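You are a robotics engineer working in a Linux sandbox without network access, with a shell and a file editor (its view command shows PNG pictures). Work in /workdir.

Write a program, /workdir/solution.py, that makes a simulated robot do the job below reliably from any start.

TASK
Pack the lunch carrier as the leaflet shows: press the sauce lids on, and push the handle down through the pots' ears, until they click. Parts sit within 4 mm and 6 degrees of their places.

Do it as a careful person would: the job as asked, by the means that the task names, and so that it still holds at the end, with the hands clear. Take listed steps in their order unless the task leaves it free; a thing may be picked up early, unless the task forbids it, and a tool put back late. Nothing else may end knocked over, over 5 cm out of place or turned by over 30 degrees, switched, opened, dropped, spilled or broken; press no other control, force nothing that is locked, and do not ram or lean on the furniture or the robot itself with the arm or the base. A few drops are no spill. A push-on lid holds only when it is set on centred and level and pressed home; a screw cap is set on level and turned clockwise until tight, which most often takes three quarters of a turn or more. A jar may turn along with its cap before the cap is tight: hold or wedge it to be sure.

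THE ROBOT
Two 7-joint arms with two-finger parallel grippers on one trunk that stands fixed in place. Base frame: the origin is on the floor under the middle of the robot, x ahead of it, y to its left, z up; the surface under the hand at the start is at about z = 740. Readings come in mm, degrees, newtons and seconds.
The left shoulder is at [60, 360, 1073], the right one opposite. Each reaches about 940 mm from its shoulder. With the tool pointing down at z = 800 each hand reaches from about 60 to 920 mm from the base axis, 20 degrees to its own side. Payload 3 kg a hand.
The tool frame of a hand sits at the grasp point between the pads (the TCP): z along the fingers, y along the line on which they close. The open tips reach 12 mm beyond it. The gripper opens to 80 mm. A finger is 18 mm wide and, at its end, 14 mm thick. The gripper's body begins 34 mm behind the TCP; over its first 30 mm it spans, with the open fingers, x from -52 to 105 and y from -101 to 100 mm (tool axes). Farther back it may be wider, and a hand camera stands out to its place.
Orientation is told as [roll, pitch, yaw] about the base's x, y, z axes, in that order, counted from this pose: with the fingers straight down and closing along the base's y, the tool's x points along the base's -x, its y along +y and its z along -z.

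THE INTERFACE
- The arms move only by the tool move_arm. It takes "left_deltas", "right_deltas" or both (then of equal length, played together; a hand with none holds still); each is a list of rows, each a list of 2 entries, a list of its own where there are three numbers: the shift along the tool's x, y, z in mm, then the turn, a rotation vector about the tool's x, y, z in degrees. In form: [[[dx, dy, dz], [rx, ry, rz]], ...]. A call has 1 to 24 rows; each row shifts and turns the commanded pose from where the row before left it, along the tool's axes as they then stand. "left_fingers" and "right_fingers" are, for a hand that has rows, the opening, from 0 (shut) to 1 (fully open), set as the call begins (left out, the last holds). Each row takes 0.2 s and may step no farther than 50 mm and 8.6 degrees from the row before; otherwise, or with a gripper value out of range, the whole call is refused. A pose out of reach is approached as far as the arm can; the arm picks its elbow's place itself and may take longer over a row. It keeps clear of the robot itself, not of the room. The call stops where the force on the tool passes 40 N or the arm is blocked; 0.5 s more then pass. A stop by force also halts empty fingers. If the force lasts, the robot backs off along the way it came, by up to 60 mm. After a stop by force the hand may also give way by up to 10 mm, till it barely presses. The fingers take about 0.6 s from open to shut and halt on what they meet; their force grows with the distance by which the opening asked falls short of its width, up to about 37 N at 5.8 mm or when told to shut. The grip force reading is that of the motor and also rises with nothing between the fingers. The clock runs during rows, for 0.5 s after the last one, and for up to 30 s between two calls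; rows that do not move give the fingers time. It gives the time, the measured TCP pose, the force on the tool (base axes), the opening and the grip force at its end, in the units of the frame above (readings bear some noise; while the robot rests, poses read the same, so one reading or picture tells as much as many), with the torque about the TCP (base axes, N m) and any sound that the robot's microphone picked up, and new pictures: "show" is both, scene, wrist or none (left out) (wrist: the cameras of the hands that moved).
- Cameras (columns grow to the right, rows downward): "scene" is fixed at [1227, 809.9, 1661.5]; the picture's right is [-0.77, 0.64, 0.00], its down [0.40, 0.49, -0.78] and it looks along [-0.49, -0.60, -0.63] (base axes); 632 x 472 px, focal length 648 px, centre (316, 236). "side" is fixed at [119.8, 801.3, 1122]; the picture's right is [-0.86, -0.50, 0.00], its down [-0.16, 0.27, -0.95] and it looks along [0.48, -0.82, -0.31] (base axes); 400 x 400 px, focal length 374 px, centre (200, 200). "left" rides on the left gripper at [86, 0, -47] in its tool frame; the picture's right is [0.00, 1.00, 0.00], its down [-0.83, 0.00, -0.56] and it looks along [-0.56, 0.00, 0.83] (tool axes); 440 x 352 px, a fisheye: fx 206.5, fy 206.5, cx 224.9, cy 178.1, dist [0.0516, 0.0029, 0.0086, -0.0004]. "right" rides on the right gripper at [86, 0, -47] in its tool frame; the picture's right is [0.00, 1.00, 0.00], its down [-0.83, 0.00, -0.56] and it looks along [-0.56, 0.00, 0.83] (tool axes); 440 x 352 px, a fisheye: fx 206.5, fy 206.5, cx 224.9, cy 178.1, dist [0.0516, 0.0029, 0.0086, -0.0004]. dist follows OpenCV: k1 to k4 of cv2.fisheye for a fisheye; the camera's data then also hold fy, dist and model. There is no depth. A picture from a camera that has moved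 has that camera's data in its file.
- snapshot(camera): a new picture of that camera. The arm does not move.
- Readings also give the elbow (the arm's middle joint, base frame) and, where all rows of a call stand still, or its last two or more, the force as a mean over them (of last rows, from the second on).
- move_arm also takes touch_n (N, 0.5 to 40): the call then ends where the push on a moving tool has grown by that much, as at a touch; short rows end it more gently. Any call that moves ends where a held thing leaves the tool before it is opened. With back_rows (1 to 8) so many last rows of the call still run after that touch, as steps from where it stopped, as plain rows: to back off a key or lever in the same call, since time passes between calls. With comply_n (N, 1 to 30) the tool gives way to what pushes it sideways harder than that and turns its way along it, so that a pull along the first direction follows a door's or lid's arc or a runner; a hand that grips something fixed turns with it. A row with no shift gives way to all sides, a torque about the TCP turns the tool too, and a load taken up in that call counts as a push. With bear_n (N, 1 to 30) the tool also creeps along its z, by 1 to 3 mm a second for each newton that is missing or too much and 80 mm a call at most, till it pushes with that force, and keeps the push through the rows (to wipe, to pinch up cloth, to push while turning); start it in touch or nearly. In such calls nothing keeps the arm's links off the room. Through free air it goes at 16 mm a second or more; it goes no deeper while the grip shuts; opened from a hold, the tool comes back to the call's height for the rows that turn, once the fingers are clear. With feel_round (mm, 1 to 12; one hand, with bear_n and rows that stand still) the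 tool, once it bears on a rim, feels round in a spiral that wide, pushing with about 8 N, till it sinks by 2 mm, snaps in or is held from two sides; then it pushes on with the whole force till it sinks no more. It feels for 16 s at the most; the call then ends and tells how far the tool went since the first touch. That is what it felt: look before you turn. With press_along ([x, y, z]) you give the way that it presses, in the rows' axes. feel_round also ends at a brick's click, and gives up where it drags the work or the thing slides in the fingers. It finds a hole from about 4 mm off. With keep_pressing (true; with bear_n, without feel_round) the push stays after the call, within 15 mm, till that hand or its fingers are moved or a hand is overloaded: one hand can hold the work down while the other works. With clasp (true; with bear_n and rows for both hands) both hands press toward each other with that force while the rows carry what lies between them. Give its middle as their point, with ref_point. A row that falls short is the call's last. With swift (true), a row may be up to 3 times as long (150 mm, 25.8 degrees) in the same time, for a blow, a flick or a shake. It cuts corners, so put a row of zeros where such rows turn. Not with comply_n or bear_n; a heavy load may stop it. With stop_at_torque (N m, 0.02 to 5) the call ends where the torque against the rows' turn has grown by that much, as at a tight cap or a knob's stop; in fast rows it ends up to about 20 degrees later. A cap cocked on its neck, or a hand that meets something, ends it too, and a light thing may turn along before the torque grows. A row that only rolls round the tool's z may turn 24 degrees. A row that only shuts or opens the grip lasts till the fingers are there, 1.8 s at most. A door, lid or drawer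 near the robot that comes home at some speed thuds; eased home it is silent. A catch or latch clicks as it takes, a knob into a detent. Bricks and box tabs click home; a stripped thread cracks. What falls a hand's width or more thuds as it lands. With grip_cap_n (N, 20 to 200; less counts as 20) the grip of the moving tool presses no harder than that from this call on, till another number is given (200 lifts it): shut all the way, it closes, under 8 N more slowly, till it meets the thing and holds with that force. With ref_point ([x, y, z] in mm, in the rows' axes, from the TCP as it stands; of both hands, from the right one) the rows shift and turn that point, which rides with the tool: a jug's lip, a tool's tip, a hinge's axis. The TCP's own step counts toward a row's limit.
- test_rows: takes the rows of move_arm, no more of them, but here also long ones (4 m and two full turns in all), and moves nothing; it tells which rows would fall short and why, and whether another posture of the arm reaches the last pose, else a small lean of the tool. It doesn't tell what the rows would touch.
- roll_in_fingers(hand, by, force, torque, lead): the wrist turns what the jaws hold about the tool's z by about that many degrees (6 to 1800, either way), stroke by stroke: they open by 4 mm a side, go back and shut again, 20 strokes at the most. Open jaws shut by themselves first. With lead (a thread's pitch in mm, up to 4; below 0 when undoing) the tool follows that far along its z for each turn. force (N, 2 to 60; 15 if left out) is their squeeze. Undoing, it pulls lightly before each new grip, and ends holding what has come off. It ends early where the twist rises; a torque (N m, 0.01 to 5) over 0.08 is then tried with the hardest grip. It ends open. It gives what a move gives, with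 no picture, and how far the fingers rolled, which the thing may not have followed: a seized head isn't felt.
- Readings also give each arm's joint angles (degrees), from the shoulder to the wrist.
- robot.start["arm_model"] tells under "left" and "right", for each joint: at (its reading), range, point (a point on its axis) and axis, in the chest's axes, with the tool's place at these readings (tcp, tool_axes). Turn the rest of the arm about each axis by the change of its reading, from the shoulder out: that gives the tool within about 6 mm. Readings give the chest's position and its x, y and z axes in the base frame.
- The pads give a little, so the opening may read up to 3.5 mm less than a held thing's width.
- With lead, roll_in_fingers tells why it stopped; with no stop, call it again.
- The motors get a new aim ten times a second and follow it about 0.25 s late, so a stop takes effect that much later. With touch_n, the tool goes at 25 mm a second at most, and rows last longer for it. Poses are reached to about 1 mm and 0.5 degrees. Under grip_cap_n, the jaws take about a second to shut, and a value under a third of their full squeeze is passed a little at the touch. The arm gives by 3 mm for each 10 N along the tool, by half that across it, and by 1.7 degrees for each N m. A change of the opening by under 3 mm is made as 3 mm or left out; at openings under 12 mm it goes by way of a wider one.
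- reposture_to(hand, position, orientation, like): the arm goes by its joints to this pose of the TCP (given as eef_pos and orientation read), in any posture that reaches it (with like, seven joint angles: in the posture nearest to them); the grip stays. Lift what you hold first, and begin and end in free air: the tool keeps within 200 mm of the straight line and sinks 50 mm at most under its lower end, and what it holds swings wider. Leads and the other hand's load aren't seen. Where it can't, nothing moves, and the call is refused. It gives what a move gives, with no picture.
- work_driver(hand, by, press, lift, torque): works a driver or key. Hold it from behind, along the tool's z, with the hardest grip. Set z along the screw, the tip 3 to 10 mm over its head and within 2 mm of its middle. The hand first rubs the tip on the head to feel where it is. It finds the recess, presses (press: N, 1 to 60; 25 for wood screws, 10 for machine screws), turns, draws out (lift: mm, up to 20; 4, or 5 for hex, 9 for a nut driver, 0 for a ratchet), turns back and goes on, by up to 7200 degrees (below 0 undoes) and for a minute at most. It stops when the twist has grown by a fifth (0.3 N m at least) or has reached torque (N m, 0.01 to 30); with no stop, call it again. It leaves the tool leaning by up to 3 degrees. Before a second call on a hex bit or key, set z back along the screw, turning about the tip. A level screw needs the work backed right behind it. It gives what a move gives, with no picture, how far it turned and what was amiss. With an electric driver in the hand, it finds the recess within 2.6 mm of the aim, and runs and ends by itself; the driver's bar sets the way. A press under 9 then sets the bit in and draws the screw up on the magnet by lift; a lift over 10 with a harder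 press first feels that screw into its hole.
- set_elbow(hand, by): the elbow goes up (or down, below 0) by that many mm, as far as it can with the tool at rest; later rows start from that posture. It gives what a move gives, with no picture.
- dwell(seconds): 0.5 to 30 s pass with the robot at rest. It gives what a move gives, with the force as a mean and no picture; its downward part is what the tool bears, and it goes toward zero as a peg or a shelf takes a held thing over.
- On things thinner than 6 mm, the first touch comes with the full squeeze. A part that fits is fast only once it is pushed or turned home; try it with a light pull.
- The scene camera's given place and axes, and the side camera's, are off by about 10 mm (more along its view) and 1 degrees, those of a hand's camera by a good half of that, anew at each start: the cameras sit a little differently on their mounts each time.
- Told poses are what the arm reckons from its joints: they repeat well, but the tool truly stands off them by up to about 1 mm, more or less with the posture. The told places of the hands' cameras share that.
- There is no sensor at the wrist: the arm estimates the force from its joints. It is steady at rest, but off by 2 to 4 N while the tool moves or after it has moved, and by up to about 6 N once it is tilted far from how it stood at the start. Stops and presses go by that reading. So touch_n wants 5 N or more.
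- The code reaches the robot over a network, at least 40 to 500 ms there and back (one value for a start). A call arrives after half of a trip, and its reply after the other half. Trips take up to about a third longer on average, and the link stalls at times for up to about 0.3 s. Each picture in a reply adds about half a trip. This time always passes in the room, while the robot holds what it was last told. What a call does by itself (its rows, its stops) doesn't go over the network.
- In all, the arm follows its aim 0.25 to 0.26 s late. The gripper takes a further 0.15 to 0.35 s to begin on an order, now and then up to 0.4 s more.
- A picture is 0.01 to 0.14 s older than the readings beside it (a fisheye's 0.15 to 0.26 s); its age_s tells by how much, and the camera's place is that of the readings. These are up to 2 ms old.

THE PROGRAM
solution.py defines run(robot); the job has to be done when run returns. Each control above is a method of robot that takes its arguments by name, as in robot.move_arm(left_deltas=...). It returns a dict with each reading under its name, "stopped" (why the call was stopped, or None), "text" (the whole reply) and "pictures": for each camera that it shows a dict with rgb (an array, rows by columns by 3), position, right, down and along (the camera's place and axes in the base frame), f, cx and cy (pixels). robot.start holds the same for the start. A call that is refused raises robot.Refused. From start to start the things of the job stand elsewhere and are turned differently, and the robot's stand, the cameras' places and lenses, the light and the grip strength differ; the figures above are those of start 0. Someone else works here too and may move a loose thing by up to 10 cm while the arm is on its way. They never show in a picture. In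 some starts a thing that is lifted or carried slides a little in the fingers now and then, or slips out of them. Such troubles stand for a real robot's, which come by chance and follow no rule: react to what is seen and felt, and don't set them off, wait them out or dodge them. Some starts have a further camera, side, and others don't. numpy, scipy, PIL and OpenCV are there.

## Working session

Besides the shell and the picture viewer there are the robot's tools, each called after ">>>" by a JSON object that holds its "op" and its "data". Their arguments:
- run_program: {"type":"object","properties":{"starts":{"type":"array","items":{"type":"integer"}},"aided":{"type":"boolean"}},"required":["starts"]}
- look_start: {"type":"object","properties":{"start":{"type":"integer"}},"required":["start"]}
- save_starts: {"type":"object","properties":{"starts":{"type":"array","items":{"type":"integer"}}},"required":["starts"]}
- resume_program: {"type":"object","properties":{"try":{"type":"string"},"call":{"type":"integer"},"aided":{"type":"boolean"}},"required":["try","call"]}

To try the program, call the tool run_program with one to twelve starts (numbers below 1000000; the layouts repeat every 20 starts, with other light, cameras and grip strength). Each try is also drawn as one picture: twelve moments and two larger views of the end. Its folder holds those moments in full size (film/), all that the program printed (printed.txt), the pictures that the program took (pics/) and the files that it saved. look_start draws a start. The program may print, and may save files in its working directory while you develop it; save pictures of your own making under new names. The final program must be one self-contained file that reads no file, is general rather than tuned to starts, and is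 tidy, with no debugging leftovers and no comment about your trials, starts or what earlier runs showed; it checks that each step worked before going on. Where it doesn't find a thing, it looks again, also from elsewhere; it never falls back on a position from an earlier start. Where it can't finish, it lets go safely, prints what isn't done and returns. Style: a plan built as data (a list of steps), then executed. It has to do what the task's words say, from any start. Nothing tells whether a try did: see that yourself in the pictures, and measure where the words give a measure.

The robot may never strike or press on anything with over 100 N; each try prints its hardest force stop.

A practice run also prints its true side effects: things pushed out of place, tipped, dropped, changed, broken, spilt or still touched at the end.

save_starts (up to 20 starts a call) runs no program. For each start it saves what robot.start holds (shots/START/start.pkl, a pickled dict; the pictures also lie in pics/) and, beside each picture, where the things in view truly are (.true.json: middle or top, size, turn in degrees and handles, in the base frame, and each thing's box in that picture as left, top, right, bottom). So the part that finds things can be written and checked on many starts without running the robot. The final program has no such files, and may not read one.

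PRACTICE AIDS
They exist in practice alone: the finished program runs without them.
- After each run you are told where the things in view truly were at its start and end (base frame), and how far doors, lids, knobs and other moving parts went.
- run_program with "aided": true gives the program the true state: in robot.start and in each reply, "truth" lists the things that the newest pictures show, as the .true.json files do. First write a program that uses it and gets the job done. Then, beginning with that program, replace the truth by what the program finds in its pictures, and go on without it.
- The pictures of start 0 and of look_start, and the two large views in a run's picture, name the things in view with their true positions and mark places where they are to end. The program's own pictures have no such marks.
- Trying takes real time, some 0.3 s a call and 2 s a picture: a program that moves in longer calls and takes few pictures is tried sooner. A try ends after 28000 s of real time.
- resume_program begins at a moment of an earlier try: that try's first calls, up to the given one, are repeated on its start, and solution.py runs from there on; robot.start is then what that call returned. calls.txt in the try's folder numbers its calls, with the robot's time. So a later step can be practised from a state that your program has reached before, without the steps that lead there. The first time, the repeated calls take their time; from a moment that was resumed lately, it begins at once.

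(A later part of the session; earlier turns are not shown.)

>>> {"op": "run_program", "data": {"starts": [1000,1001,1002,1003,1004,1005,1006,1007,1008,1009,1010,1011]}}

```text
start 1000: the program ran to its end; ended at 825 s after 425 calls; force stops 0; side effects: none; picture: runs/030_start1000/film.png
truly, at the start (base frame, mm): blue carrier pot middle [640.0, -50.0, 773.0], turned -90.0 degrees; yellow carrier pot middle [683.0, 125.0, 773.0], turned -90.0 degrees; green carrier pot middle [522.0, 125.0, 773.0], turned -90.0 degrees; red carrier lid middle [727.0, 352.0, 763.0], turned 135.0 degrees; boiled potato middle [747.0, -168.0, 764.0], turned 87.0 degrees; corn cob slice middle [560.0, -175.0, 761.0], turned -90.0 degrees; boiled potato middle [821.0, -339.0, 756.0], turned 177.0 degrees; corn cob slice middle [738.0, -222.0, 761.0], turned 3.0 degrees; boiled potato middle [647.0, -175.0, 764.0], turned 10.0 degrees; corn cob slice middle [488.0, -175.0, 761.0], turned -90.0 degrees; boiled potato middle [468.0, -329.0, 764.0], turned 87.0 degrees; corn cob slice middle [488.0, -243.0, 761.0], turned -90.0 degrees; chilli sauce cup middle [560.0, 335.0, 762.0], turned -90.0 degrees; chilli sauce cup middle [560.0, 260.0, 762.0], turned -90.0 degrees; sauce cup lid middle [492.0, 397.0, 749.0], turned 92.0 degrees; sauce cup lid middle [449.0, 247.0, 752.0], turned -78.0 degrees
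truly, at the end (base frame, mm): blue carrier pot middle [640.0, -50.0, 773.0], turned -90.0 degrees; yellow carrier pot middle [640.0, -50.0, 818.0], turned -91.0 degrees; green carrier pot middle [640.0, -50.0, 863.0], turned -90.0 degrees; red carrier lid middle [641.0, -49.0, 898.0], turned 105.0 degrees; boiled potato middle [668.0, -22.0, 769.0], turned 42.0 degrees; corn cob slice middle [614.0, -23.0, 811.0], turned 15.0 degrees; boiled potato middle [669.0, -78.0, 769.0], turned -27.0 degrees; corn cob slice middle [667.0, -77.0, 811.0], turned 18.0 degrees; boiled potato middle [615.0, -23.0, 769.0], turned 55.0 degrees; corn cob slice middle [669.0, -23.0, 811.0], turned -166.0 degrees; boiled potato middle [613.0, -77.0, 769.0], turned 117.0 degrees; corn cob slice middle [613.0, -77.0, 811.0], turned -76.0 degrees; chilli sauce cup middle [640.0, -20.0, 857.0], turned -106.0 degrees; chilli sauce cup middle [640.0, -79.0, 857.0], turned -107.0 degrees; sauce cup lid middle [640.0, -20.0, 870.0], turned 110.0 degrees; sauce cup lid middle [640.0, -79.0, 870.0], turned -120.0 degrees
a lid pressed onto each sauce cup: the left hand did not arrive: stopped in row 12 (left hand): the held thing left the tool; the commanded pose is now the measured one
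The lunch carrier is packed.

start 1001: the program ran to its end; ended at 984 s after 467 calls; force stops 1, the hardest at 40 N; side effects: none; picture: runs/030_start1001/film.png
truly, at the start (base frame, mm): blue carrier pot middle [640.0, -100.0, 773.0], turned -90.0 degrees; yellow carrier pot middle [683.0, 75.0, 773.0], turned -90.0 degrees; green carrier pot middle [469.0, 10.0, 773.0], turned 89.0 degrees; red carrier lid middle [751.0, 260.0, 763.0], turned 180.0 degrees; boiled potato middle [816.0, -444.0, 756.0], turned -4.0 degrees; corn cob slice middle [779.0, -367.0, 753.0], turned -13.0 degrees; boiled potato middle [718.0, -294.0, 764.0], turned -40.0 degrees; corn cob slice middle [550.0, -280.0, 761.0], turned 88.0 degrees; boiled potato middle [647.0, -225.0, 764.0], turned 10.0 degrees; corn cob slice middle [499.0, -195.0, 761.0], turned 28.0 degrees; boiled potato middle [646.0, -293.0, 764.0], turned 60.0 degrees; corn cob slice middle [491.0, -324.0, 761.0], turned 170.0 degrees; chilli sauce cup middle [526.0, 342.0, 759.0], turned -164.0 degrees; chilli sauce cup middle [560.0, 210.0, 762.0], turned -90.0 degrees; sauce cup lid middle [447.0, 331.0, 749.0], turned -49.0 degrees; sauce cup lid middle [629.0, 331.0, 752.0], turned 11.0 degrees
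truly, at the end (base frame, mm): blue carrier pot middle [640.0, -100.0, 773.0], turned -90.0 degrees; yellow carrier pot middle [640.0, -100.0, 818.0], turned -90.0 degrees; green carrier pot middle [641.0, -100.0, 863.0], turned 90.0 degrees; red carrier lid middle [643.0, -100.0, 898.0], turned 135.0 degrees; boiled potato middle [666.0, -127.0, 769.0], turned 44.0 degrees; corn cob slice middle [666.0, -128.0, 811.0], turned 47.0 degrees; boiled potato middle [614.0, -127.0, 769.0], turned -130.0 degrees; corn cob slice middle [613.0, -73.0, 811.0], turned 149.0 degrees; boiled potato middle [668.0, -73.0, 769.0], turned -35.0 degrees; corn cob slice middle [668.0, -73.0, 811.0], turned -14.0 degrees; boiled potato middle [612.0, -73.0, 769.0], turned 150.0 degrees; corn cob slice middle [614.0, -127.0, 811.0], turned 140.0 degrees; chilli sauce cup middle [642.0, -70.0, 857.0], turned 167.0 degrees; chilli sauce cup middle [641.0, -131.0, 857.0], turned -121.0 degrees; sauce cup lid middle [642.0, -70.0, 870.0], turned -94.0 degrees; sauce cup lid middle [641.0, -131.0, 870.0], turned -170.0 degrees
a corn slice into each quarter of the yellow pot: the fingers missed the corn slice
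a lid pressed onto each sauce cup: the fingers met something on their way to the sauce lid
The lunch carrier is packed.

start 1002: the program ran to its end; ended at 1095 s after 537 calls; force stops 0; side effects: none; picture: runs/030_start1002/film.png
truly, at the start (base frame, mm): blue carrier pot middle [678.0, -46.0, 773.0], turned 178.0 degrees; yellow carrier pot middle [682.0, 124.0, 773.0], turned -90.0 degrees; green carrier pot middle [521.0, 124.0, 773.0], turned -90.0 degrees; red carrier lid middle [752.0, 321.0, 763.0], turned 107.0 degrees; boiled potato middle [536.0, -275.0, 764.0], turned 166.0 degrees; corn cob slice middle [647.0, -204.0, 761.0], turned 160.0 degrees; boiled potato middle [717.0, -245.0, 764.0], turned -40.0 degrees; corn cob slice middle [633.0, -279.0, 761.0], turned 178.0 degrees; boiled potato middle [528.0, -55.0, 764.0], turned -2.0 degrees; corn cob slice middle [481.0, -220.0, 761.0], turned 91.0 degrees; boiled potato middle [818.0, -301.0, 756.0], turned -87.0 degrees; corn cob slice middle [763.0, -373.0, 759.0], turned 21.0 degrees; chilli sauce cup middle [560.0, 334.0, 762.0], turned -90.0 degrees; chilli sauce cup middle [549.0, 268.0, 762.0], turned 86.0 degrees; sauce cup lid middle [456.0, 371.0, 751.0], turned 2.0 degrees; sauce cup lid middle [464.0, 242.0, 752.0], turned -178.0 degrees
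truly, at the end (base frame, mm): blue carrier pot middle [678.0, -46.0, 773.0], turned 178.0 degrees; yellow carrier pot middle [678.0, -46.0, 818.0], turned 178.0 degrees; green carrier pot middle [678.0, -45.0, 863.0], turned 178.0 degrees; red carrier lid middle [679.0, -45.0, 898.0], turned 74.0 degrees; boiled potato middle [705.0, -18.0, 769.0], turned 118.0 degrees; corn cob slice middle [707.0, -20.0, 811.0], turned 157.0 degrees; boiled potato middle [652.0, -18.0, 769.0], turned 77.0 degrees; corn cob slice middle [652.0, -19.0, 811.0], turned -140.0 degrees; boiled potato middle [704.0, -74.0, 769.0], turned 11.0 degrees; corn cob slice middle [704.0, -75.0, 811.0], turned -167.0 degrees; boiled potato middle [649.0, -71.0, 769.0], turned 153.0 degrees; corn cob slice middle [650.0, -71.0, 811.0], turned -70.0 degrees; chilli sauce cup middle [708.0, -44.0, 857.0], turned -40.0 degrees; chilli sauce cup middle [648.0, -43.0, 857.0], turned 130.0 degrees; sauce cup lid middle [708.0, -44.0, 872.0], turned 11.0 degrees; sauce cup lid middle [648.0, -43.0, 872.0], turned -91.0 degrees
a potato into each quarter of the blue pot: the right hand did not arrive: stopped in row 1 (right hand): the held thing left the tool; the commanded pose is now the measured one
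a corn slice into each quarter of the yellow pot: the right hand did not arrive: stopped in row 15 (right hand): the held thing left the tool; the commanded pose is now the measured one
a sauce cup into each ring of the green pot: the left hand did not arrive: stopped in row 6 (left hand): the held thing left the tool; the commanded pose is now the measured one
a sauce cup into each ring of the green pot: the left hand did not arrive: stopped in row 8 (left hand): the held thing left the tool; the commanded pose is now the measured one
The lunch carrier is packed.

start 1003: the program ran to its end; ended at 689 s after 337 calls; force stops 0; side effects: none; picture: runs/030_start1003/film.png
truly, at the start (base frame, mm): blue carrier pot middle [640.0, -100.0, 773.0], turned -90.0 degrees; yellow carrier pot middle [683.0, 75.0, 773.0], turned -90.0 degrees; green carrier pot middle [470.0, -44.0, 773.0], turned -69.0 degrees; red carrier lid middle [748.0, 314.0, 763.0], turned 178.0 degrees; boiled potato middle [718.0, -226.0, 764.0], turned -90.0 degrees; corn cob slice middle [560.0, -225.0, 761.0], turned -90.0 degrees; boiled potato middle [718.0, -294.0, 764.0], turned -40.0 degrees; corn cob slice middle [649.0, -302.0, 761.0], turned -10.0 degrees; boiled potato middle [647.0, -225.0, 764.0], turned 10.0 degrees; corn cob slice middle [488.0, -225.0, 761.0], turned -90.0 degrees; boiled potato middle [805.0, -379.0, 756.0], turned 154.0 degrees; corn cob slice middle [555.0, -312.0, 761.0], turned -28.0 degrees; chilli sauce cup middle [458.0, 343.0, 758.0], turned 43.0 degrees; chilli sauce cup middle [556.0, 272.0, 762.0], turned -28.0 degrees; sauce cup lid middle [521.0, 103.0, 752.0], turned 145.0 degrees; sauce cup lid middle [485.0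, 210.0, 752.0], turned -90.0 degrees
truly, at the end (base frame, mm): blue carrier pot middle [640.0, -100.0, 773.0], turned -90.0 degrees; yellow carrier pot middle [640.0, -101.0, 818.0], turned -90.0 degrees; green carrier pot middle [640.0, -101.0, 863.0], turned -90.0 degrees; red carrier lid middle [641.0, -102.0, 898.0], turned 134.0 degrees; boiled potato middle [614.0, -127.0, 769.0], turned 180.0 degrees; corn cob slice middle [613.0, -74.0, 811.0], turned 15.0 degrees; boiled potato middle [613.0, -74.0, 769.0], turned 50.0 degrees; corn cob slice middle [667.0, -128.0, 811.0], turned 21.0 degrees; boiled potato middle [668.0, -73.0, 769.0], turned -5.0 degrees; corn cob slice middle [668.0, -73.0, 811.0], turned -165.0 degrees; boiled potato middle [668.0, -127.0, 769.0], turned 108.0 degrees; corn cob slice middle [613.0, -128.0, 811.0], turned -42.0 degrees; chilli sauce cup middle [640.0, -131.0, 857.0], turned 105.0 degrees; chilli sauce cup middle [640.0, -71.0, 857.0], turned -43.0 degrees; sauce cup lid middle [640.0, -71.0, 870.0], turned 115.0 degrees; sauce cup lid middle [640.0, -131.0, 870.0], turned -120.0 degrees
The lunch carrier is packed.

start 1004: the program ran to its end; ended at 754 s after 359 calls; force stops 0; side effects: none; picture: runs/030_start1004/film.png
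truly, at the start (base frame, mm): blue carrier pot middle [640.0, -150.0, 773.0], turned -90.0 degrees; yellow carrier pot middle [683.0, 25.0, 773.0], turned -90.0 degrees; green carrier pot middle [486.0, -11.0, 773.0], turned 92.0 degrees; red carrier lid middle [699.0, 295.0, 762.0], turned 2.0 degrees; boiled potato middle [718.0, -276.0, 764.0], turned -90.0 degrees; corn cob slice middle [559.0, -323.0, 761.0], turned 151.0 degrees; boiled potato middle [779.0, -449.0, 756.0], turned 172.0 degrees; corn cob slice middle [472.0, -399.0, 761.0], turned -17.0 degrees; boiled potato middle [647.0, -275.0, 764.0], turned 10.0 degrees; corn cob slice middle [475.0, -253.0, 761.0], turned 77.0 degrees; boiled potato middle [706.0, -362.0, 764.0], turned -116.0 degrees; corn cob slice middle [640.0, -358.0, 761.0], turned -59.0 degrees; chilli sauce cup middle [560.0, 235.0, 762.0], turned -90.0 degrees; chilli sauce cup middle [560.0, 160.0, 762.0], turned -90.0 degrees; sauce cup lid middle [480.0, 275.0, 752.0], turned -134.0 degrees; sauce cup lid middle [485.0, 160.0, 752.0], turned -90.0 degrees
truly, at the end (base frame, mm): blue carrier pot middle [641.0, -150.0, 773.0], turned -90.0 degrees; yellow carrier pot middle [640.0, -151.0, 818.0], turned -90.0 degrees; green carrier pot middle [641.0, -151.0, 863.0], turned 90.0 degrees; red carrier lid middle [641.0, -149.0, 898.0], turned -73.0 degrees; boiled potato middle [613.0, -177.0, 769.0], turned 180.0 degrees; corn cob slice middle [667.0, -124.0, 811.0], turned 139.0 degrees; boiled potato middle [614.0, -123.0, 769.0], turned -53.0 degrees; corn cob slice middle [668.0, -178.0, 811.0], turned 119.0 degrees; boiled potato middle [668.0, -122.0, 769.0], turned -35.0 degrees; corn cob slice middle [614.0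, -178.0, 811.0], turned 93.0 degrees; boiled potato middle [667.0, -177.0, 769.0], turned -26.0 degrees; corn cob slice middle [614.0, -124.0, 811.0], turned 17.0 degrees; chilli sauce cup middle [641.0, -180.0, 857.0], turned 179.0 degrees; chilli sauce cup middle [639.0, -122.0, 857.0], turned -45.0 degrees; sauce cup lid middle [641.0, -180.0, 870.0], turned -166.0 degrees; sauce cup lid middle [639.0, -122.0, 870.0], turned -75.0 degrees
a corn slice into each quarter of the yellow pot: the fingers missed the corn slice
The lunch carrier is packed.

start 1005: the program ran to its end; ended at 669 s after 343 calls; force stops 0; side effects: none; picture: runs/030_start1005/film.png
truly, at the start (base frame, mm): blue carrier pot middle [640.0, -150.0, 773.0], turned -90.0 degrees; yellow carrier pot middle [683.0, 25.0, 773.0], turned -90.0 degrees; green carrier pot middle [522.0, 25.0, 773.0], turned -90.0 degrees; red carrier lid middle [709.0, 261.0, 763.0], turned 79.0 degrees; boiled potato middle [821.0, -419.0, 756.0], turned 61.0 degrees; corn cob slice middle [560.0, -275.0, 761.0], turned -90.0 degrees; boiled potato middle [718.0, -344.0, 764.0], turned -40.0 degrees; corn cob slice middle [497.0, -334.0, 761.0], turned 28.0 degrees; boiled potato middle [647.0, -275.0, 764.0], turned 10.0 degrees; corn cob slice middle [494.0, -248.0, 761.0], turned 14.0 degrees; boiled potato middle [565.0, -332.0, 764.0], turned 88.0 degrees; corn cob slice middle [467.0, -444.0, 761.0], turned -114.0 degrees; chilli sauce cup middle [553.0, 299.0, 754.0], turned 54.0 degrees; chilli sauce cup middle [560.0, 160.0, 762.0], turned -90.0 degrees; sauce cup lid middle [472.0, 260.0, 752.0], turned 18.0 degrees; sauce cup lid middle [485.0, 160.0, 752.0],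 turned -90.0 degrees
truly, at the end (base frame, mm): blue carrier pot middle [640.0, -150.0, 773.0], turned -90.0 degrees; yellow carrier pot middle [640.0, -151.0, 818.0], turned -91.0 degrees; green carrier pot middle [641.0, -152.0, 863.0], turned -91.0 degrees; red carrier lid middle [640.0, -150.0, 898.0], turned 48.0 degrees; boiled potato middle [669.0, -179.0, 769.0], turned -29.0 degrees; corn cob slice middle [613.0, -124.0, 811.0], turned 15.0 degrees; boiled potato middle [614.0, -177.0, 769.0], turned -130.0 degrees; corn cob slice middle [614.0, -178.0, 811.0], turned 59.0 degrees; boiled potato middle [669.0, -123.0, 769.0], turned -35.0 degrees; corn cob slice middle [668.0, -124.0, 811.0], turned -17.0 degrees; boiled potato middle [613.0, -122.0, 769.0], turned 103.0 degrees; corn cob slice middle [667.0, -179.0, 811.0], turned 20.0 degrees; chilli sauce cup middle [640.0, -181.0, 857.0], turned 54.0 degrees; chilli sauce cup middle [641.0, -123.0, 857.0], turned -45.0 degrees; sauce cup lid middle [640.0, -181.0, 870.0], turned 17.0 degrees; sauce cup lid middle [641.0, -123.0, 870.0], turned -120.0 degrees
The lunch carrier is packed.

start 1006: the program ran to its end; ended at 780 s after 400 calls; force stops 1, the hardest at 40 N; side effects: none; picture: runs/030_start1006/film.png
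truly, at the start (base frame, mm): blue carrier pot middle [640.0, -150.0, 773.0], turned -90.0 degrees; yellow carrier pot middle [683.0, 25.0, 773.0], turned -90.0 degrees; green carrier pot middle [522.0, 25.0, 773.0], turned -90.0 degrees; red carrier lid middle [745.0, 205.0, 763.0], turned -107.0 degrees; boiled potato middle [718.0, -276.0, 764.0], turned -90.0 degrees; corn cob slice middle [560.0, -275.0, 761.0], turned -90.0 degrees; boiled potato middle [627.0, -363.0, 764.0], turned 32.0 degrees; corn cob slice middle [705.0, -368.0, 761.0], turned -173.0 degrees; boiled potato middle [647.0, -275.0, 764.0], turned 10.0 degrees; corn cob slice middle [546.0, -369.0, 761.0], turned -136.0 degrees; boiled potato middle [459.0, -426.0, 764.0], turned -172.0 degrees; corn cob slice middle [509.0, -298.0, 761.0], turned 87.0 degrees; chilli sauce cup middle [560.0, 235.0, 762.0], turned -90.0 degrees; chilli sauce cup middle [618.0, 159.0, 762.0], turned 61.0 degrees; sauce cup lid middle [485.0, 235.0, 752.0], turned -90.0 degrees; sauce cup lid middle [485.0, 160.0, 752.0], turned -90.0 degrees
truly, at the end (base frame, mm): blue carrier pot middle [640.0, -151.0, 773.0], turned -90.0 degrees; yellow carrier pot middle [639.0, -151.0, 818.0], turned -90.0 degrees; green carrier pot middle [639.0, -151.0, 863.0], turned -90.0 degrees; red carrier lid middle [641.0, -151.0, 898.0], turned -137.0 degrees; boiled potato middle [612.0, -125.0, 769.0], turned -45.0 degrees; corn cob slice middle [667.0, -125.0, 811.0], turned -90.0 degrees; boiled potato middle [613.0, -176.0, 769.0], turned 31.0 degrees; corn cob slice middle [667.0, -178.0, 811.0], turned -143.0 degrees; boiled potato middle [668.0, -123.0, 769.0], turned -4.0 degrees; corn cob slice middle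 [612.0, -124.0, 811.0], turned -76.0 degrees; boiled potato middle [667.0, -179.0, 769.0], turned -37.0 degrees; corn cob slice middle [613.0, -178.0, 811.0], turned 103.0 degrees; chilli sauce cup middle [638.0, -182.0, 857.0], turned -177.0 degrees; chilli sauce cup middle [640.0, -122.0, 857.0], turned 105.0 degrees; sauce cup lid middle [640.0, -122.0, 870.0], turned -90.0 degrees; sauce cup lid middle [638.0, -182.0, 870.0], turned -76.0 degrees
a corn slice into each quarter of the yellow pot: the fingers missed the corn slice
a lid pressed onto each sauce cup: the fingers missed the sauce lid
The lunch carrier is packed.

start 1007: the program ran to its end; ended at 812 s after 358 calls; force stops 0; side effects: none; picture: runs/030_start1007/film.png
truly, at the start (base frame, mm): blue carrier pot middle [640.0, -50.0, 773.0], turned -90.0 degrees; yellow carrier pot middle [683.0, 125.0, 773.0], turned -90.0 degrees; green carrier pot middle [474.0, 105.0, 773.0], turned -100.0 degrees; red carrier lid middle [694.0, 331.0, 763.0], turned -160.0 degrees; boiled potato middle [746.0, -219.0, 764.0], turned 153.0 degrees; corn cob slice middle [560.0, -175.0, 761.0], turned -90.0 degrees; boiled potato middle [776.0, -390.0, 757.0], turned -25.0 degrees; corn cob slice middle [560.0, -243.0, 761.0], turned -90.0 degrees; boiled potato middle [647.0, -175.0, 764.0], turned 10.0 degrees; corn cob slice middle [462.0, -144.0, 761.0], turned -42.0 degrees; boiled potato middle [646.0, -243.0, 764.0], turned 60.0 degrees; corn cob slice middle [460.0, -306.0, 761.0], turned -98.0 degrees; chilli sauce cup middle [476.0, 399.0, 754.0], turned 2.0 degrees; chilli sauce cup middle [568.0, 293.0, 762.0], turned -19.0 degrees; sauce cup lid middle [485.0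, 335.0, 752.0], turned -90.0 degrees; sauce cup lid middle [485.0, 260.0, 752.0], turned -90.0 degrees
truly, at the end (base frame, mm): blue carrier pot middle [640.0, -50.0, 773.0], turned -90.0 degrees; yellow carrier pot middle [639.0, -50.0, 818.0], turned -90.0 degrees; green carrier pot middle [639.0, -50.0, 863.0], turned -90.0 degrees; red carrier lid middle [640.0, -49.0, 898.0], turned 169.0 degrees; boiled potato middle [613.0, -75.0, 769.0], turned 79.0 degrees; corn cob slice middle [613.0, -23.0, 811.0], turned -16.0 degrees; boiled potato middle [667.0, -78.0, 769.0], turned 110.0 degrees; corn cob slice middle [612.0, -76.0, 811.0], turned -135.0 degrees; boiled potato middle [613.0, -22.0, 769.0], turned 100.0 degrees; corn cob slice middle [667.0, -23.0, 811.0], turned -132.0 degrees; boiled potato middle [668.0, -22.0, 769.0], turned -3.0 degrees; corn cob slice middle [666.0, -77.0, 811.0], turned 22.0 degrees; chilli sauce cup middle [641.0, -80.0, 857.0], turned 15.0 degrees; chilli sauce cup middle [639.0, -20.0, 857.0], turned -79.0 degrees; sauce cup lid middle [641.0, -80.0, 870.0], turned -135.0 degrees; sauce cup lid middle [639.0, -20.0, 870.0], turned -110.0 degrees
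a potato into each quarter of the blue pot: the fingers missed the potato
The lunch carrier is packed.

start 1008: the program ran to its end; ended at 844 s after 381 calls; force stops 0; side effects: none; picture: runs/030_start1008/film.png
truly, at the start (base frame, mm): blue carrier pot middle [642.0, -269.0, 773.0], turned -90.0 degrees; yellow carrier pot middle [684.0, -93.0, 773.0], turned -90.0 degrees; green carrier pot middle [523.0, -95.0, 773.0], turned -90.0 degrees; red carrier lid middle [733.0, 157.0, 763.0], turned -47.0 degrees; boiled potato middle [785.0, -578.0, 756.0], turned 69.0 degrees; corn cob slice middle [563.0, -394.0, 761.0], turned -90.0 degrees; boiled potato middle [698.0, -479.0, 764.0], turned 116.0 degrees; corn cob slice middle [727.0, -392.0, 761.0], turned 64.0 degrees; boiled potato middle [531.0, -239.0, 764.0], turned 81.0 degrees; corn cob slice middle [491.0, -395.0, 761.0], turned -90.0 degrees; boiled potato middle [631.0, -465.0, 764.0], turned 39.0 degrees; corn cob slice middle [473.0, -504.0, 761.0], turned 179.0 degrees; chilli sauce cup middle [559.0, 116.0, 762.0], turned -90.0 degrees; chilli sauce cup middle [560.0, 41.0, 762.0], turned -90.0 degrees; sauce cup lid middle [477.0, 179.0, 749.0], turned 42.0 degrees; sauce cup lid middle [484.0, 86.0, 752.0], turned 132.0 degrees
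truly, at the end (base frame, mm): blue carrier pot middle [643.0, -268.0, 773.0], turned -89.0 degrees; yellow carrier pot middle [642.0, -269.0, 818.0], turned -89.0 degrees; green carrier pot middle [644.0, -269.0, 863.0], turned -90.0 degrees; red carrier lid middle [645.0, -268.0, 898.0], turned -107.0 degrees; boiled potato middle [613.0, -241.0, 769.0], turned -169.0 degrees; corn cob slice middle [615.0, -242.0, 811.0], turned 16.0 degrees; boiled potato middle [616.0, -294.0, 769.0], turned 71.0 degrees; corn cob slice middle [670.0, -296.0, 811.0], turned 65.0 degrees; boiled potato middle [670.0, -241.0, 769.0], turned 96.0 degrees; corn cob slice middle [670.0, -240.0, 811.0], turned -164.0 degrees; boiled potato middle [671.0, -296.0, 769.0], turned -7.0 degrees; corn cob slice middle [616.0, -297.0, 811.0], turned -120.0 degrees; chilli sauce cup middle [644.0, -298.0, 857.0], turned -164.0 degrees; sauce cup lid middle [644.0, -298.0, 870.0], turned 30.0 degrees; sauce cup lid middle [645.0, -238.0, 870.0], turned 120.0 degrees; carrier handle middle [643.0, -268.0, 862.0], turned -90.0 degrees
The lunch carrier is packed.

start 1009: the program ran to its end; ended at 790 s after 408 calls; force stops 0; side effects: none; picture: runs/030_start1009/film.png
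truly, at the start (base frame, mm): blue carrier pot middle [606.0, -58.0, 773.0], turned -170.0 degrees; yellow carrier pot middle [683.0, 125.0, 773.0], turned -90.0 degrees; green carrier pot middle [522.0, 125.0, 773.0], turned -90.0 degrees; red carrier lid middle [755.0, 330.0, 763.0], turned 67.0 degrees; boiled potato middle [825.0, -344.0, 757.0], turned 170.0 degrees; corn cob slice middle [560.0, -175.0, 761.0], turned -90.0 degrees; boiled potato middle [674.0, -245.0, 764.0], turned -86.0 degrees; corn cob slice middle [751.0, -178.0, 761.0], turned -25.0 degrees; boiled potato middle [647.0, -175.0, 764.0], turned 10.0 degrees; corn cob slice middle [475.0, -174.0, 761.0], turned -157.0 degrees; boiled potato middle [598.0, -249.0, 764.0], turned 11.0 degrees; corn cob slice middle [540.0, -235.0, 761.0], turned 2.0 degrees; chilli sauce cup middle [560.0, 335.0, 762.0], turned -90.0 degrees; chilli sauce cup middle [573.0, 273.0, 762.0], turned -78.0 degrees; sauce cup lid middle [454.0, 397.0, 749.0], turned 85.0 degrees; sauce cup lid middle [475.0, 259.0, 752.0], turned -145.0 degrees
truly, at the end (base frame, mm): blue carrier pot middle [607.0, -58.0, 773.0], turned -170.0 degrees; yellow carrier pot middle [606.0, -58.0, 818.0], turned -170.0 degrees; green carrier pot middle [605.0, -58.0, 863.0], turned -170.0 degrees; red carrier lid middle [606.0, -57.0, 898.0], turned 33.0 degrees; boiled potato middle [585.0, -89.0, 769.0], turned -127.0 degrees; corn cob slice middle [573.0, -36.0, 811.0], turned -19.0 degrees; boiled potato middle [639.0, -79.0, 769.0], turned -46.0 degrees; corn cob slice middle [585.0, -89.0, 811.0], turned -104.0 degrees; boiled potato middle [576.0, -36.0, 769.0], turned 50.0 degrees; corn cob slice middle [636.0,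 -80.0, 811.0], turned -56.0 degrees; boiled potato middle [630.0, -26.0, 769.0], turned 66.0 degrees; corn cob slice middle [627.0, -27.0, 811.0], turned -29.0 degrees; chilli sauce cup middle [635.0, -53.0, 857.0], turned 175.0 degrees; chilli sauce cup middle [575.0, -63.0, 857.0], turned 7.0 degrees; sauce cup lid middle [635.0, -53.0, 870.0], turned -39.0 degrees; sauce cup lid middle [575.0, -63.0, 870.0], turned 120.0 degrees
a lid pressed onto each sauce cup: the fingers met something on their way to the sauce lid
The lunch carrier is packed.

start 1010: the program ran to its end; ended at 767 s after 365 calls; force stops 0; side effects: none; picture: runs/030_start1010/film.png
truly, at the start (base frame, mm): blue carrier pot middle [640.0, -200.0, 773.0], turned -90.0 degrees; yellow carrier pot middle [683.0, -25.0, 773.0], turned -90.0 degrees; green carrier pot middle [522.0, -25.0, 773.0], turned -90.0 degrees; red carrier lid middle [679.0, 193.0, 763.0], turned 164.0 degrees; boiled potato middle [747.0, -292.0, 764.0], turned 57.0 degrees; corn cob slice middle [602.0, -405.0, 761.0], turned 102.0 degrees; boiled potato middle [669.0, -358.0, 764.0], turned -1.0 degrees; corn cob slice middle [755.0, -525.0, 761.0], turned -168.0 degrees; boiled potato middle [583.0, -323.0, 764.0], turned -37.0 degrees; corn cob slice middle [469.0, -458.0, 761.0], turned -6.0 degrees; boiled potato middle [485.0, -298.0, 764.0], turned 9.0 degrees; corn cob slice middle [488.0, -366.0, 761.0], turned -21.0 degrees; chilli sauce cup middle [560.0, 185.0, 762.0], turned -90.0 degrees; chilli sauce cup middle [560.0, 110.0, 762.0], turned -90.0 degrees; sauce cup lid middle [478.0, 234.0, 751.0], turned 72.0 degrees; sauce cup lid middle [468.0, 148.0, 752.0],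 turned -66.0 degrees
truly, at the end (base frame, mm): blue carrier pot middle [640.0, -200.0, 773.0], turned -90.0 degrees; yellow carrier pot middle [640.0, -200.0, 818.0], turned -90.0 degrees; green carrier pot middle [641.0, -200.0, 863.0], turned -90.0 degrees; red carrier lid middle [642.0, -199.0, 898.0], turned 104.0 degrees; boiled potato middle [614.0, -172.0, 769.0], turned 72.0 degrees; corn cob slice middle [613.0, -174.0, 811.0], turned 177.0 degrees; boiled potato middle [613.0, -227.0, 769.0], turned -46.0 degrees; corn cob slice middle [667.0, -227.0, 811.0], turned -139.0 degrees; boiled potato middle [668.0, -172.0, 769.0], turned -51.0 degrees; corn cob slice middle [613.0, -227.0, 811.0], turned 39.0 degrees; boiled potato middle [668.0, -225.0, 769.0], turned 99.0 degrees; corn cob slice middle [668.0, -173.0, 811.0], turned -95.0 degrees; chilli sauce cup middle [642.0, -229.0, 857.0], turned -179.0 degrees; chilli sauce cup middle [640.0, -169.0, 857.0], turned -57.0 degrees; sauce cup lid middle [642.0, -229.0, 870.0], turned 90.0 degrees; sauce cup lid middle [640.0, -169.0, 870.0], turned -75.0 degrees
The lunch carrier is packed.

start 1011: the program ran to its end; ended at 3066 s after 1546 calls; force stops 0; side effects: none; picture: runs/030_start1011/film.png
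truly, at the start (base frame, mm): blue carrier pot middle [640.0, -200.0, 773.0], turned -90.0 degrees; yellow carrier pot middle [683.0, -25.0, 773.0], turned -90.0 degrees; green carrier pot middle [522.0, -25.0, 773.0], turned -90.0 degrees; red carrier lid middle [754.0, 202.0, 763.0], turned -117.0 degrees; boiled potato middle [818.0, -463.0, 756.0], turned -31.0 degrees; corn cob slice middle [576.0, -355.0, 761.0], turned -82.0 degrees; boiled potato middle [582.0, -419.0, 764.0], turned -62.0 degrees; corn cob slice middle [470.0, -511.0, 761.0], turned -129.0 degrees; boiled potato middle [647.0, -325.0, 764.0], turned 10.0 degrees; corn cob slice middle [488.0, -325.0, 761.0], turned -90.0 degrees; boiled potato middle [646.0, -393.0, 764.0], turned 60.0 degrees; corn cob slice middle [461.0, -433.0, 761.0], turned 103.0 degrees; chilli sauce cup middle [560.0, 185.0, 762.0], turned -90.0 degrees; chilli sauce cup middle [560.0, 110.0, 762.0], turned -90.0 degrees; sauce cup lid middle [485.0, 185.0, 752.0], turned -90.0 degrees; sauce cup lid middle [485.0, 110.0, 752.0], turned -90.0 degrees
truly, at the end (base frame, mm): blue carrier pot middle [641.0, -200.0, 773.0], turned -90.0 degrees; yellow carrier pot middle [640.0, -200.0, 818.0], turned -90.0 degrees; green carrier pot middle [641.0, -200.0, 863.0], turned -89.0 degrees; red carrier lid middle [641.0, -199.0, 898.0], turned -177.0 degrees; boiled potato middle [613.0, -173.0, 769.0], turned 18.0 degrees; corn cob slice middle [612.0, -174.0, 811.0], turned -22.0 degrees; boiled potato middle [668.0, -227.0, 769.0], turned 12.0 degrees; corn cob slice middle [613.0, -228.0, 811.0], turned -84.0 degrees; boiled potato middle [669.0, -173.0, 769.0], turned -5.0 degrees; corn cob slice middle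 [667.0, -174.0, 811.0], turned -165.0 degrees; boiled potato middle [615.0, -227.0, 769.0], turned 1.0 degrees; corn cob slice middle [667.0, -228.0, 811.0], turned -121.0 degrees; chilli sauce cup middle [642.0, -231.0, 857.0], turned -164.0 degrees; chilli sauce cup middle [640.0, -171.0, 857.0], turned -44.0 degrees; sauce cup lid middle [642.0, -231.0, 870.0], turned -90.0 degrees; sauce cup lid middle [640.0, -171.0, 870.0], turned -75.0 degrees
a corn slice into each quarter of the yellow pot: the fingers met something on their way to the corn slice
a corn slice into each quarter of the yellow pot: the corn slice sits 4 mm and 0 degrees off its place
a corn slice into each quarter of the yellow pot: the corn slice sits 4 mm and 0 degrees off its place
a corn slice into each quarter of the yellow pot: the corn slice sits 4 mm and 0 degrees off its place
a corn slice into each quarter of the yellow pot: the corn slice sits 4 mm and 0 degrees off its place
a corn slice into each quarter of the yellow pot: the corn slice sits 4 mm and 0 degrees off its place
a corn slice into each quarter of the yellow pot: the corn slice sits 4 mm and 0 degrees off its place
a corn slice into each quarter of the yellow pot: the corn slice sits 4 mm and 0 degrees off its place
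a corn slice into each quarter of the yellow pot: the corn slice sits 5 mm and 0 degrees off its place
a corn slice into each quarter of the yellow pot: the corn slice sits 4 mm and 0 degrees off its place
a corn slice into each quarter of the yellow pot: the corn slice sits 5 mm and 0 degrees off its place
a corn slice into each quarter of the yellow pot: the corn slice sits 5 mm and 0 degrees off its place
a corn slice into each quarter of the yellow pot: the corn slice sits 5 mm and 0 degrees off its place
a corn slice into each quarter of the yellow pot: the corn slice sits 4 mm and 0 degrees off its place
a corn slice into each quarter of the yellow pot: the corn slice sits 5 mm and 0 degrees off its place
a corn slice into each quarter of the yellow pot: the corn slice sits 5 mm and 0 degrees off its place
a corn slice into each quarter of the yellow pot: the corn slice sits 5 mm and 0 degrees off its place
a corn slice into each quarter of the yellow pot: the corn slice sits 4 mm and 0 degrees off its place
a corn slice into each quarter of the yellow pot: the corn slice sits 4 mm and 0 degrees off its place
a sauce cup into each ring of the green pot: the right hand did not arrive: out of reach
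The lunch carrier is packed.
```

```bash
cd /workdir; ls; ls runs | tail -30; wc -l dev/src/*; cat runs/030_start1002/printed.txt
```

```text
__pycache__
dev
pics
runs
shots
solution.py
start0
v
028_start811
028_start813
028_start818
028_start820
028_start821
028_start833
029_start900
029_start901
029_start905
029_start907
029_start909
029_start911
029_start913
029_start915
029_start918
029_start919
029_start929
029_start933
030_start1000
030_start1001
030_start1002
030_start1003
030_start1004
030_start1005
030_start1006
030_start1007
030_start1008
030_start1009
030_start1010
030_start1011
  140 dev/src/10_geometry.py
  238 dev/src/20_view.py
  205 dev/src/30_things.py
  235 dev/src/40_scene.py
  193 dev/src/50_hand.py
  537 dev/src/60_job.py
 1548 total
a potato into each quarter of the blue pot: the right hand did not arrive: stopped in row 1 (right hand): the held thing left the tool; the commanded pose is now the measured one
a corn slice into each quarter of the yellow pot: the right hand did not arrive: stopped in row 15 (right hand): the held thing left the tool; the commanded pose is now the measured one
a sauce cup into each ring of the green pot: the left hand did not arrive: stopped in row 6 (left hand): the held thing left the tool; the commanded pose is now the measured one
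a sauce cup into each ring of the green pot: the left hand did not arrive: stopped in row 8 (left hand): the held thing left the tool; the commanded pose is now the measured one
The lunch carrier is packed.
```

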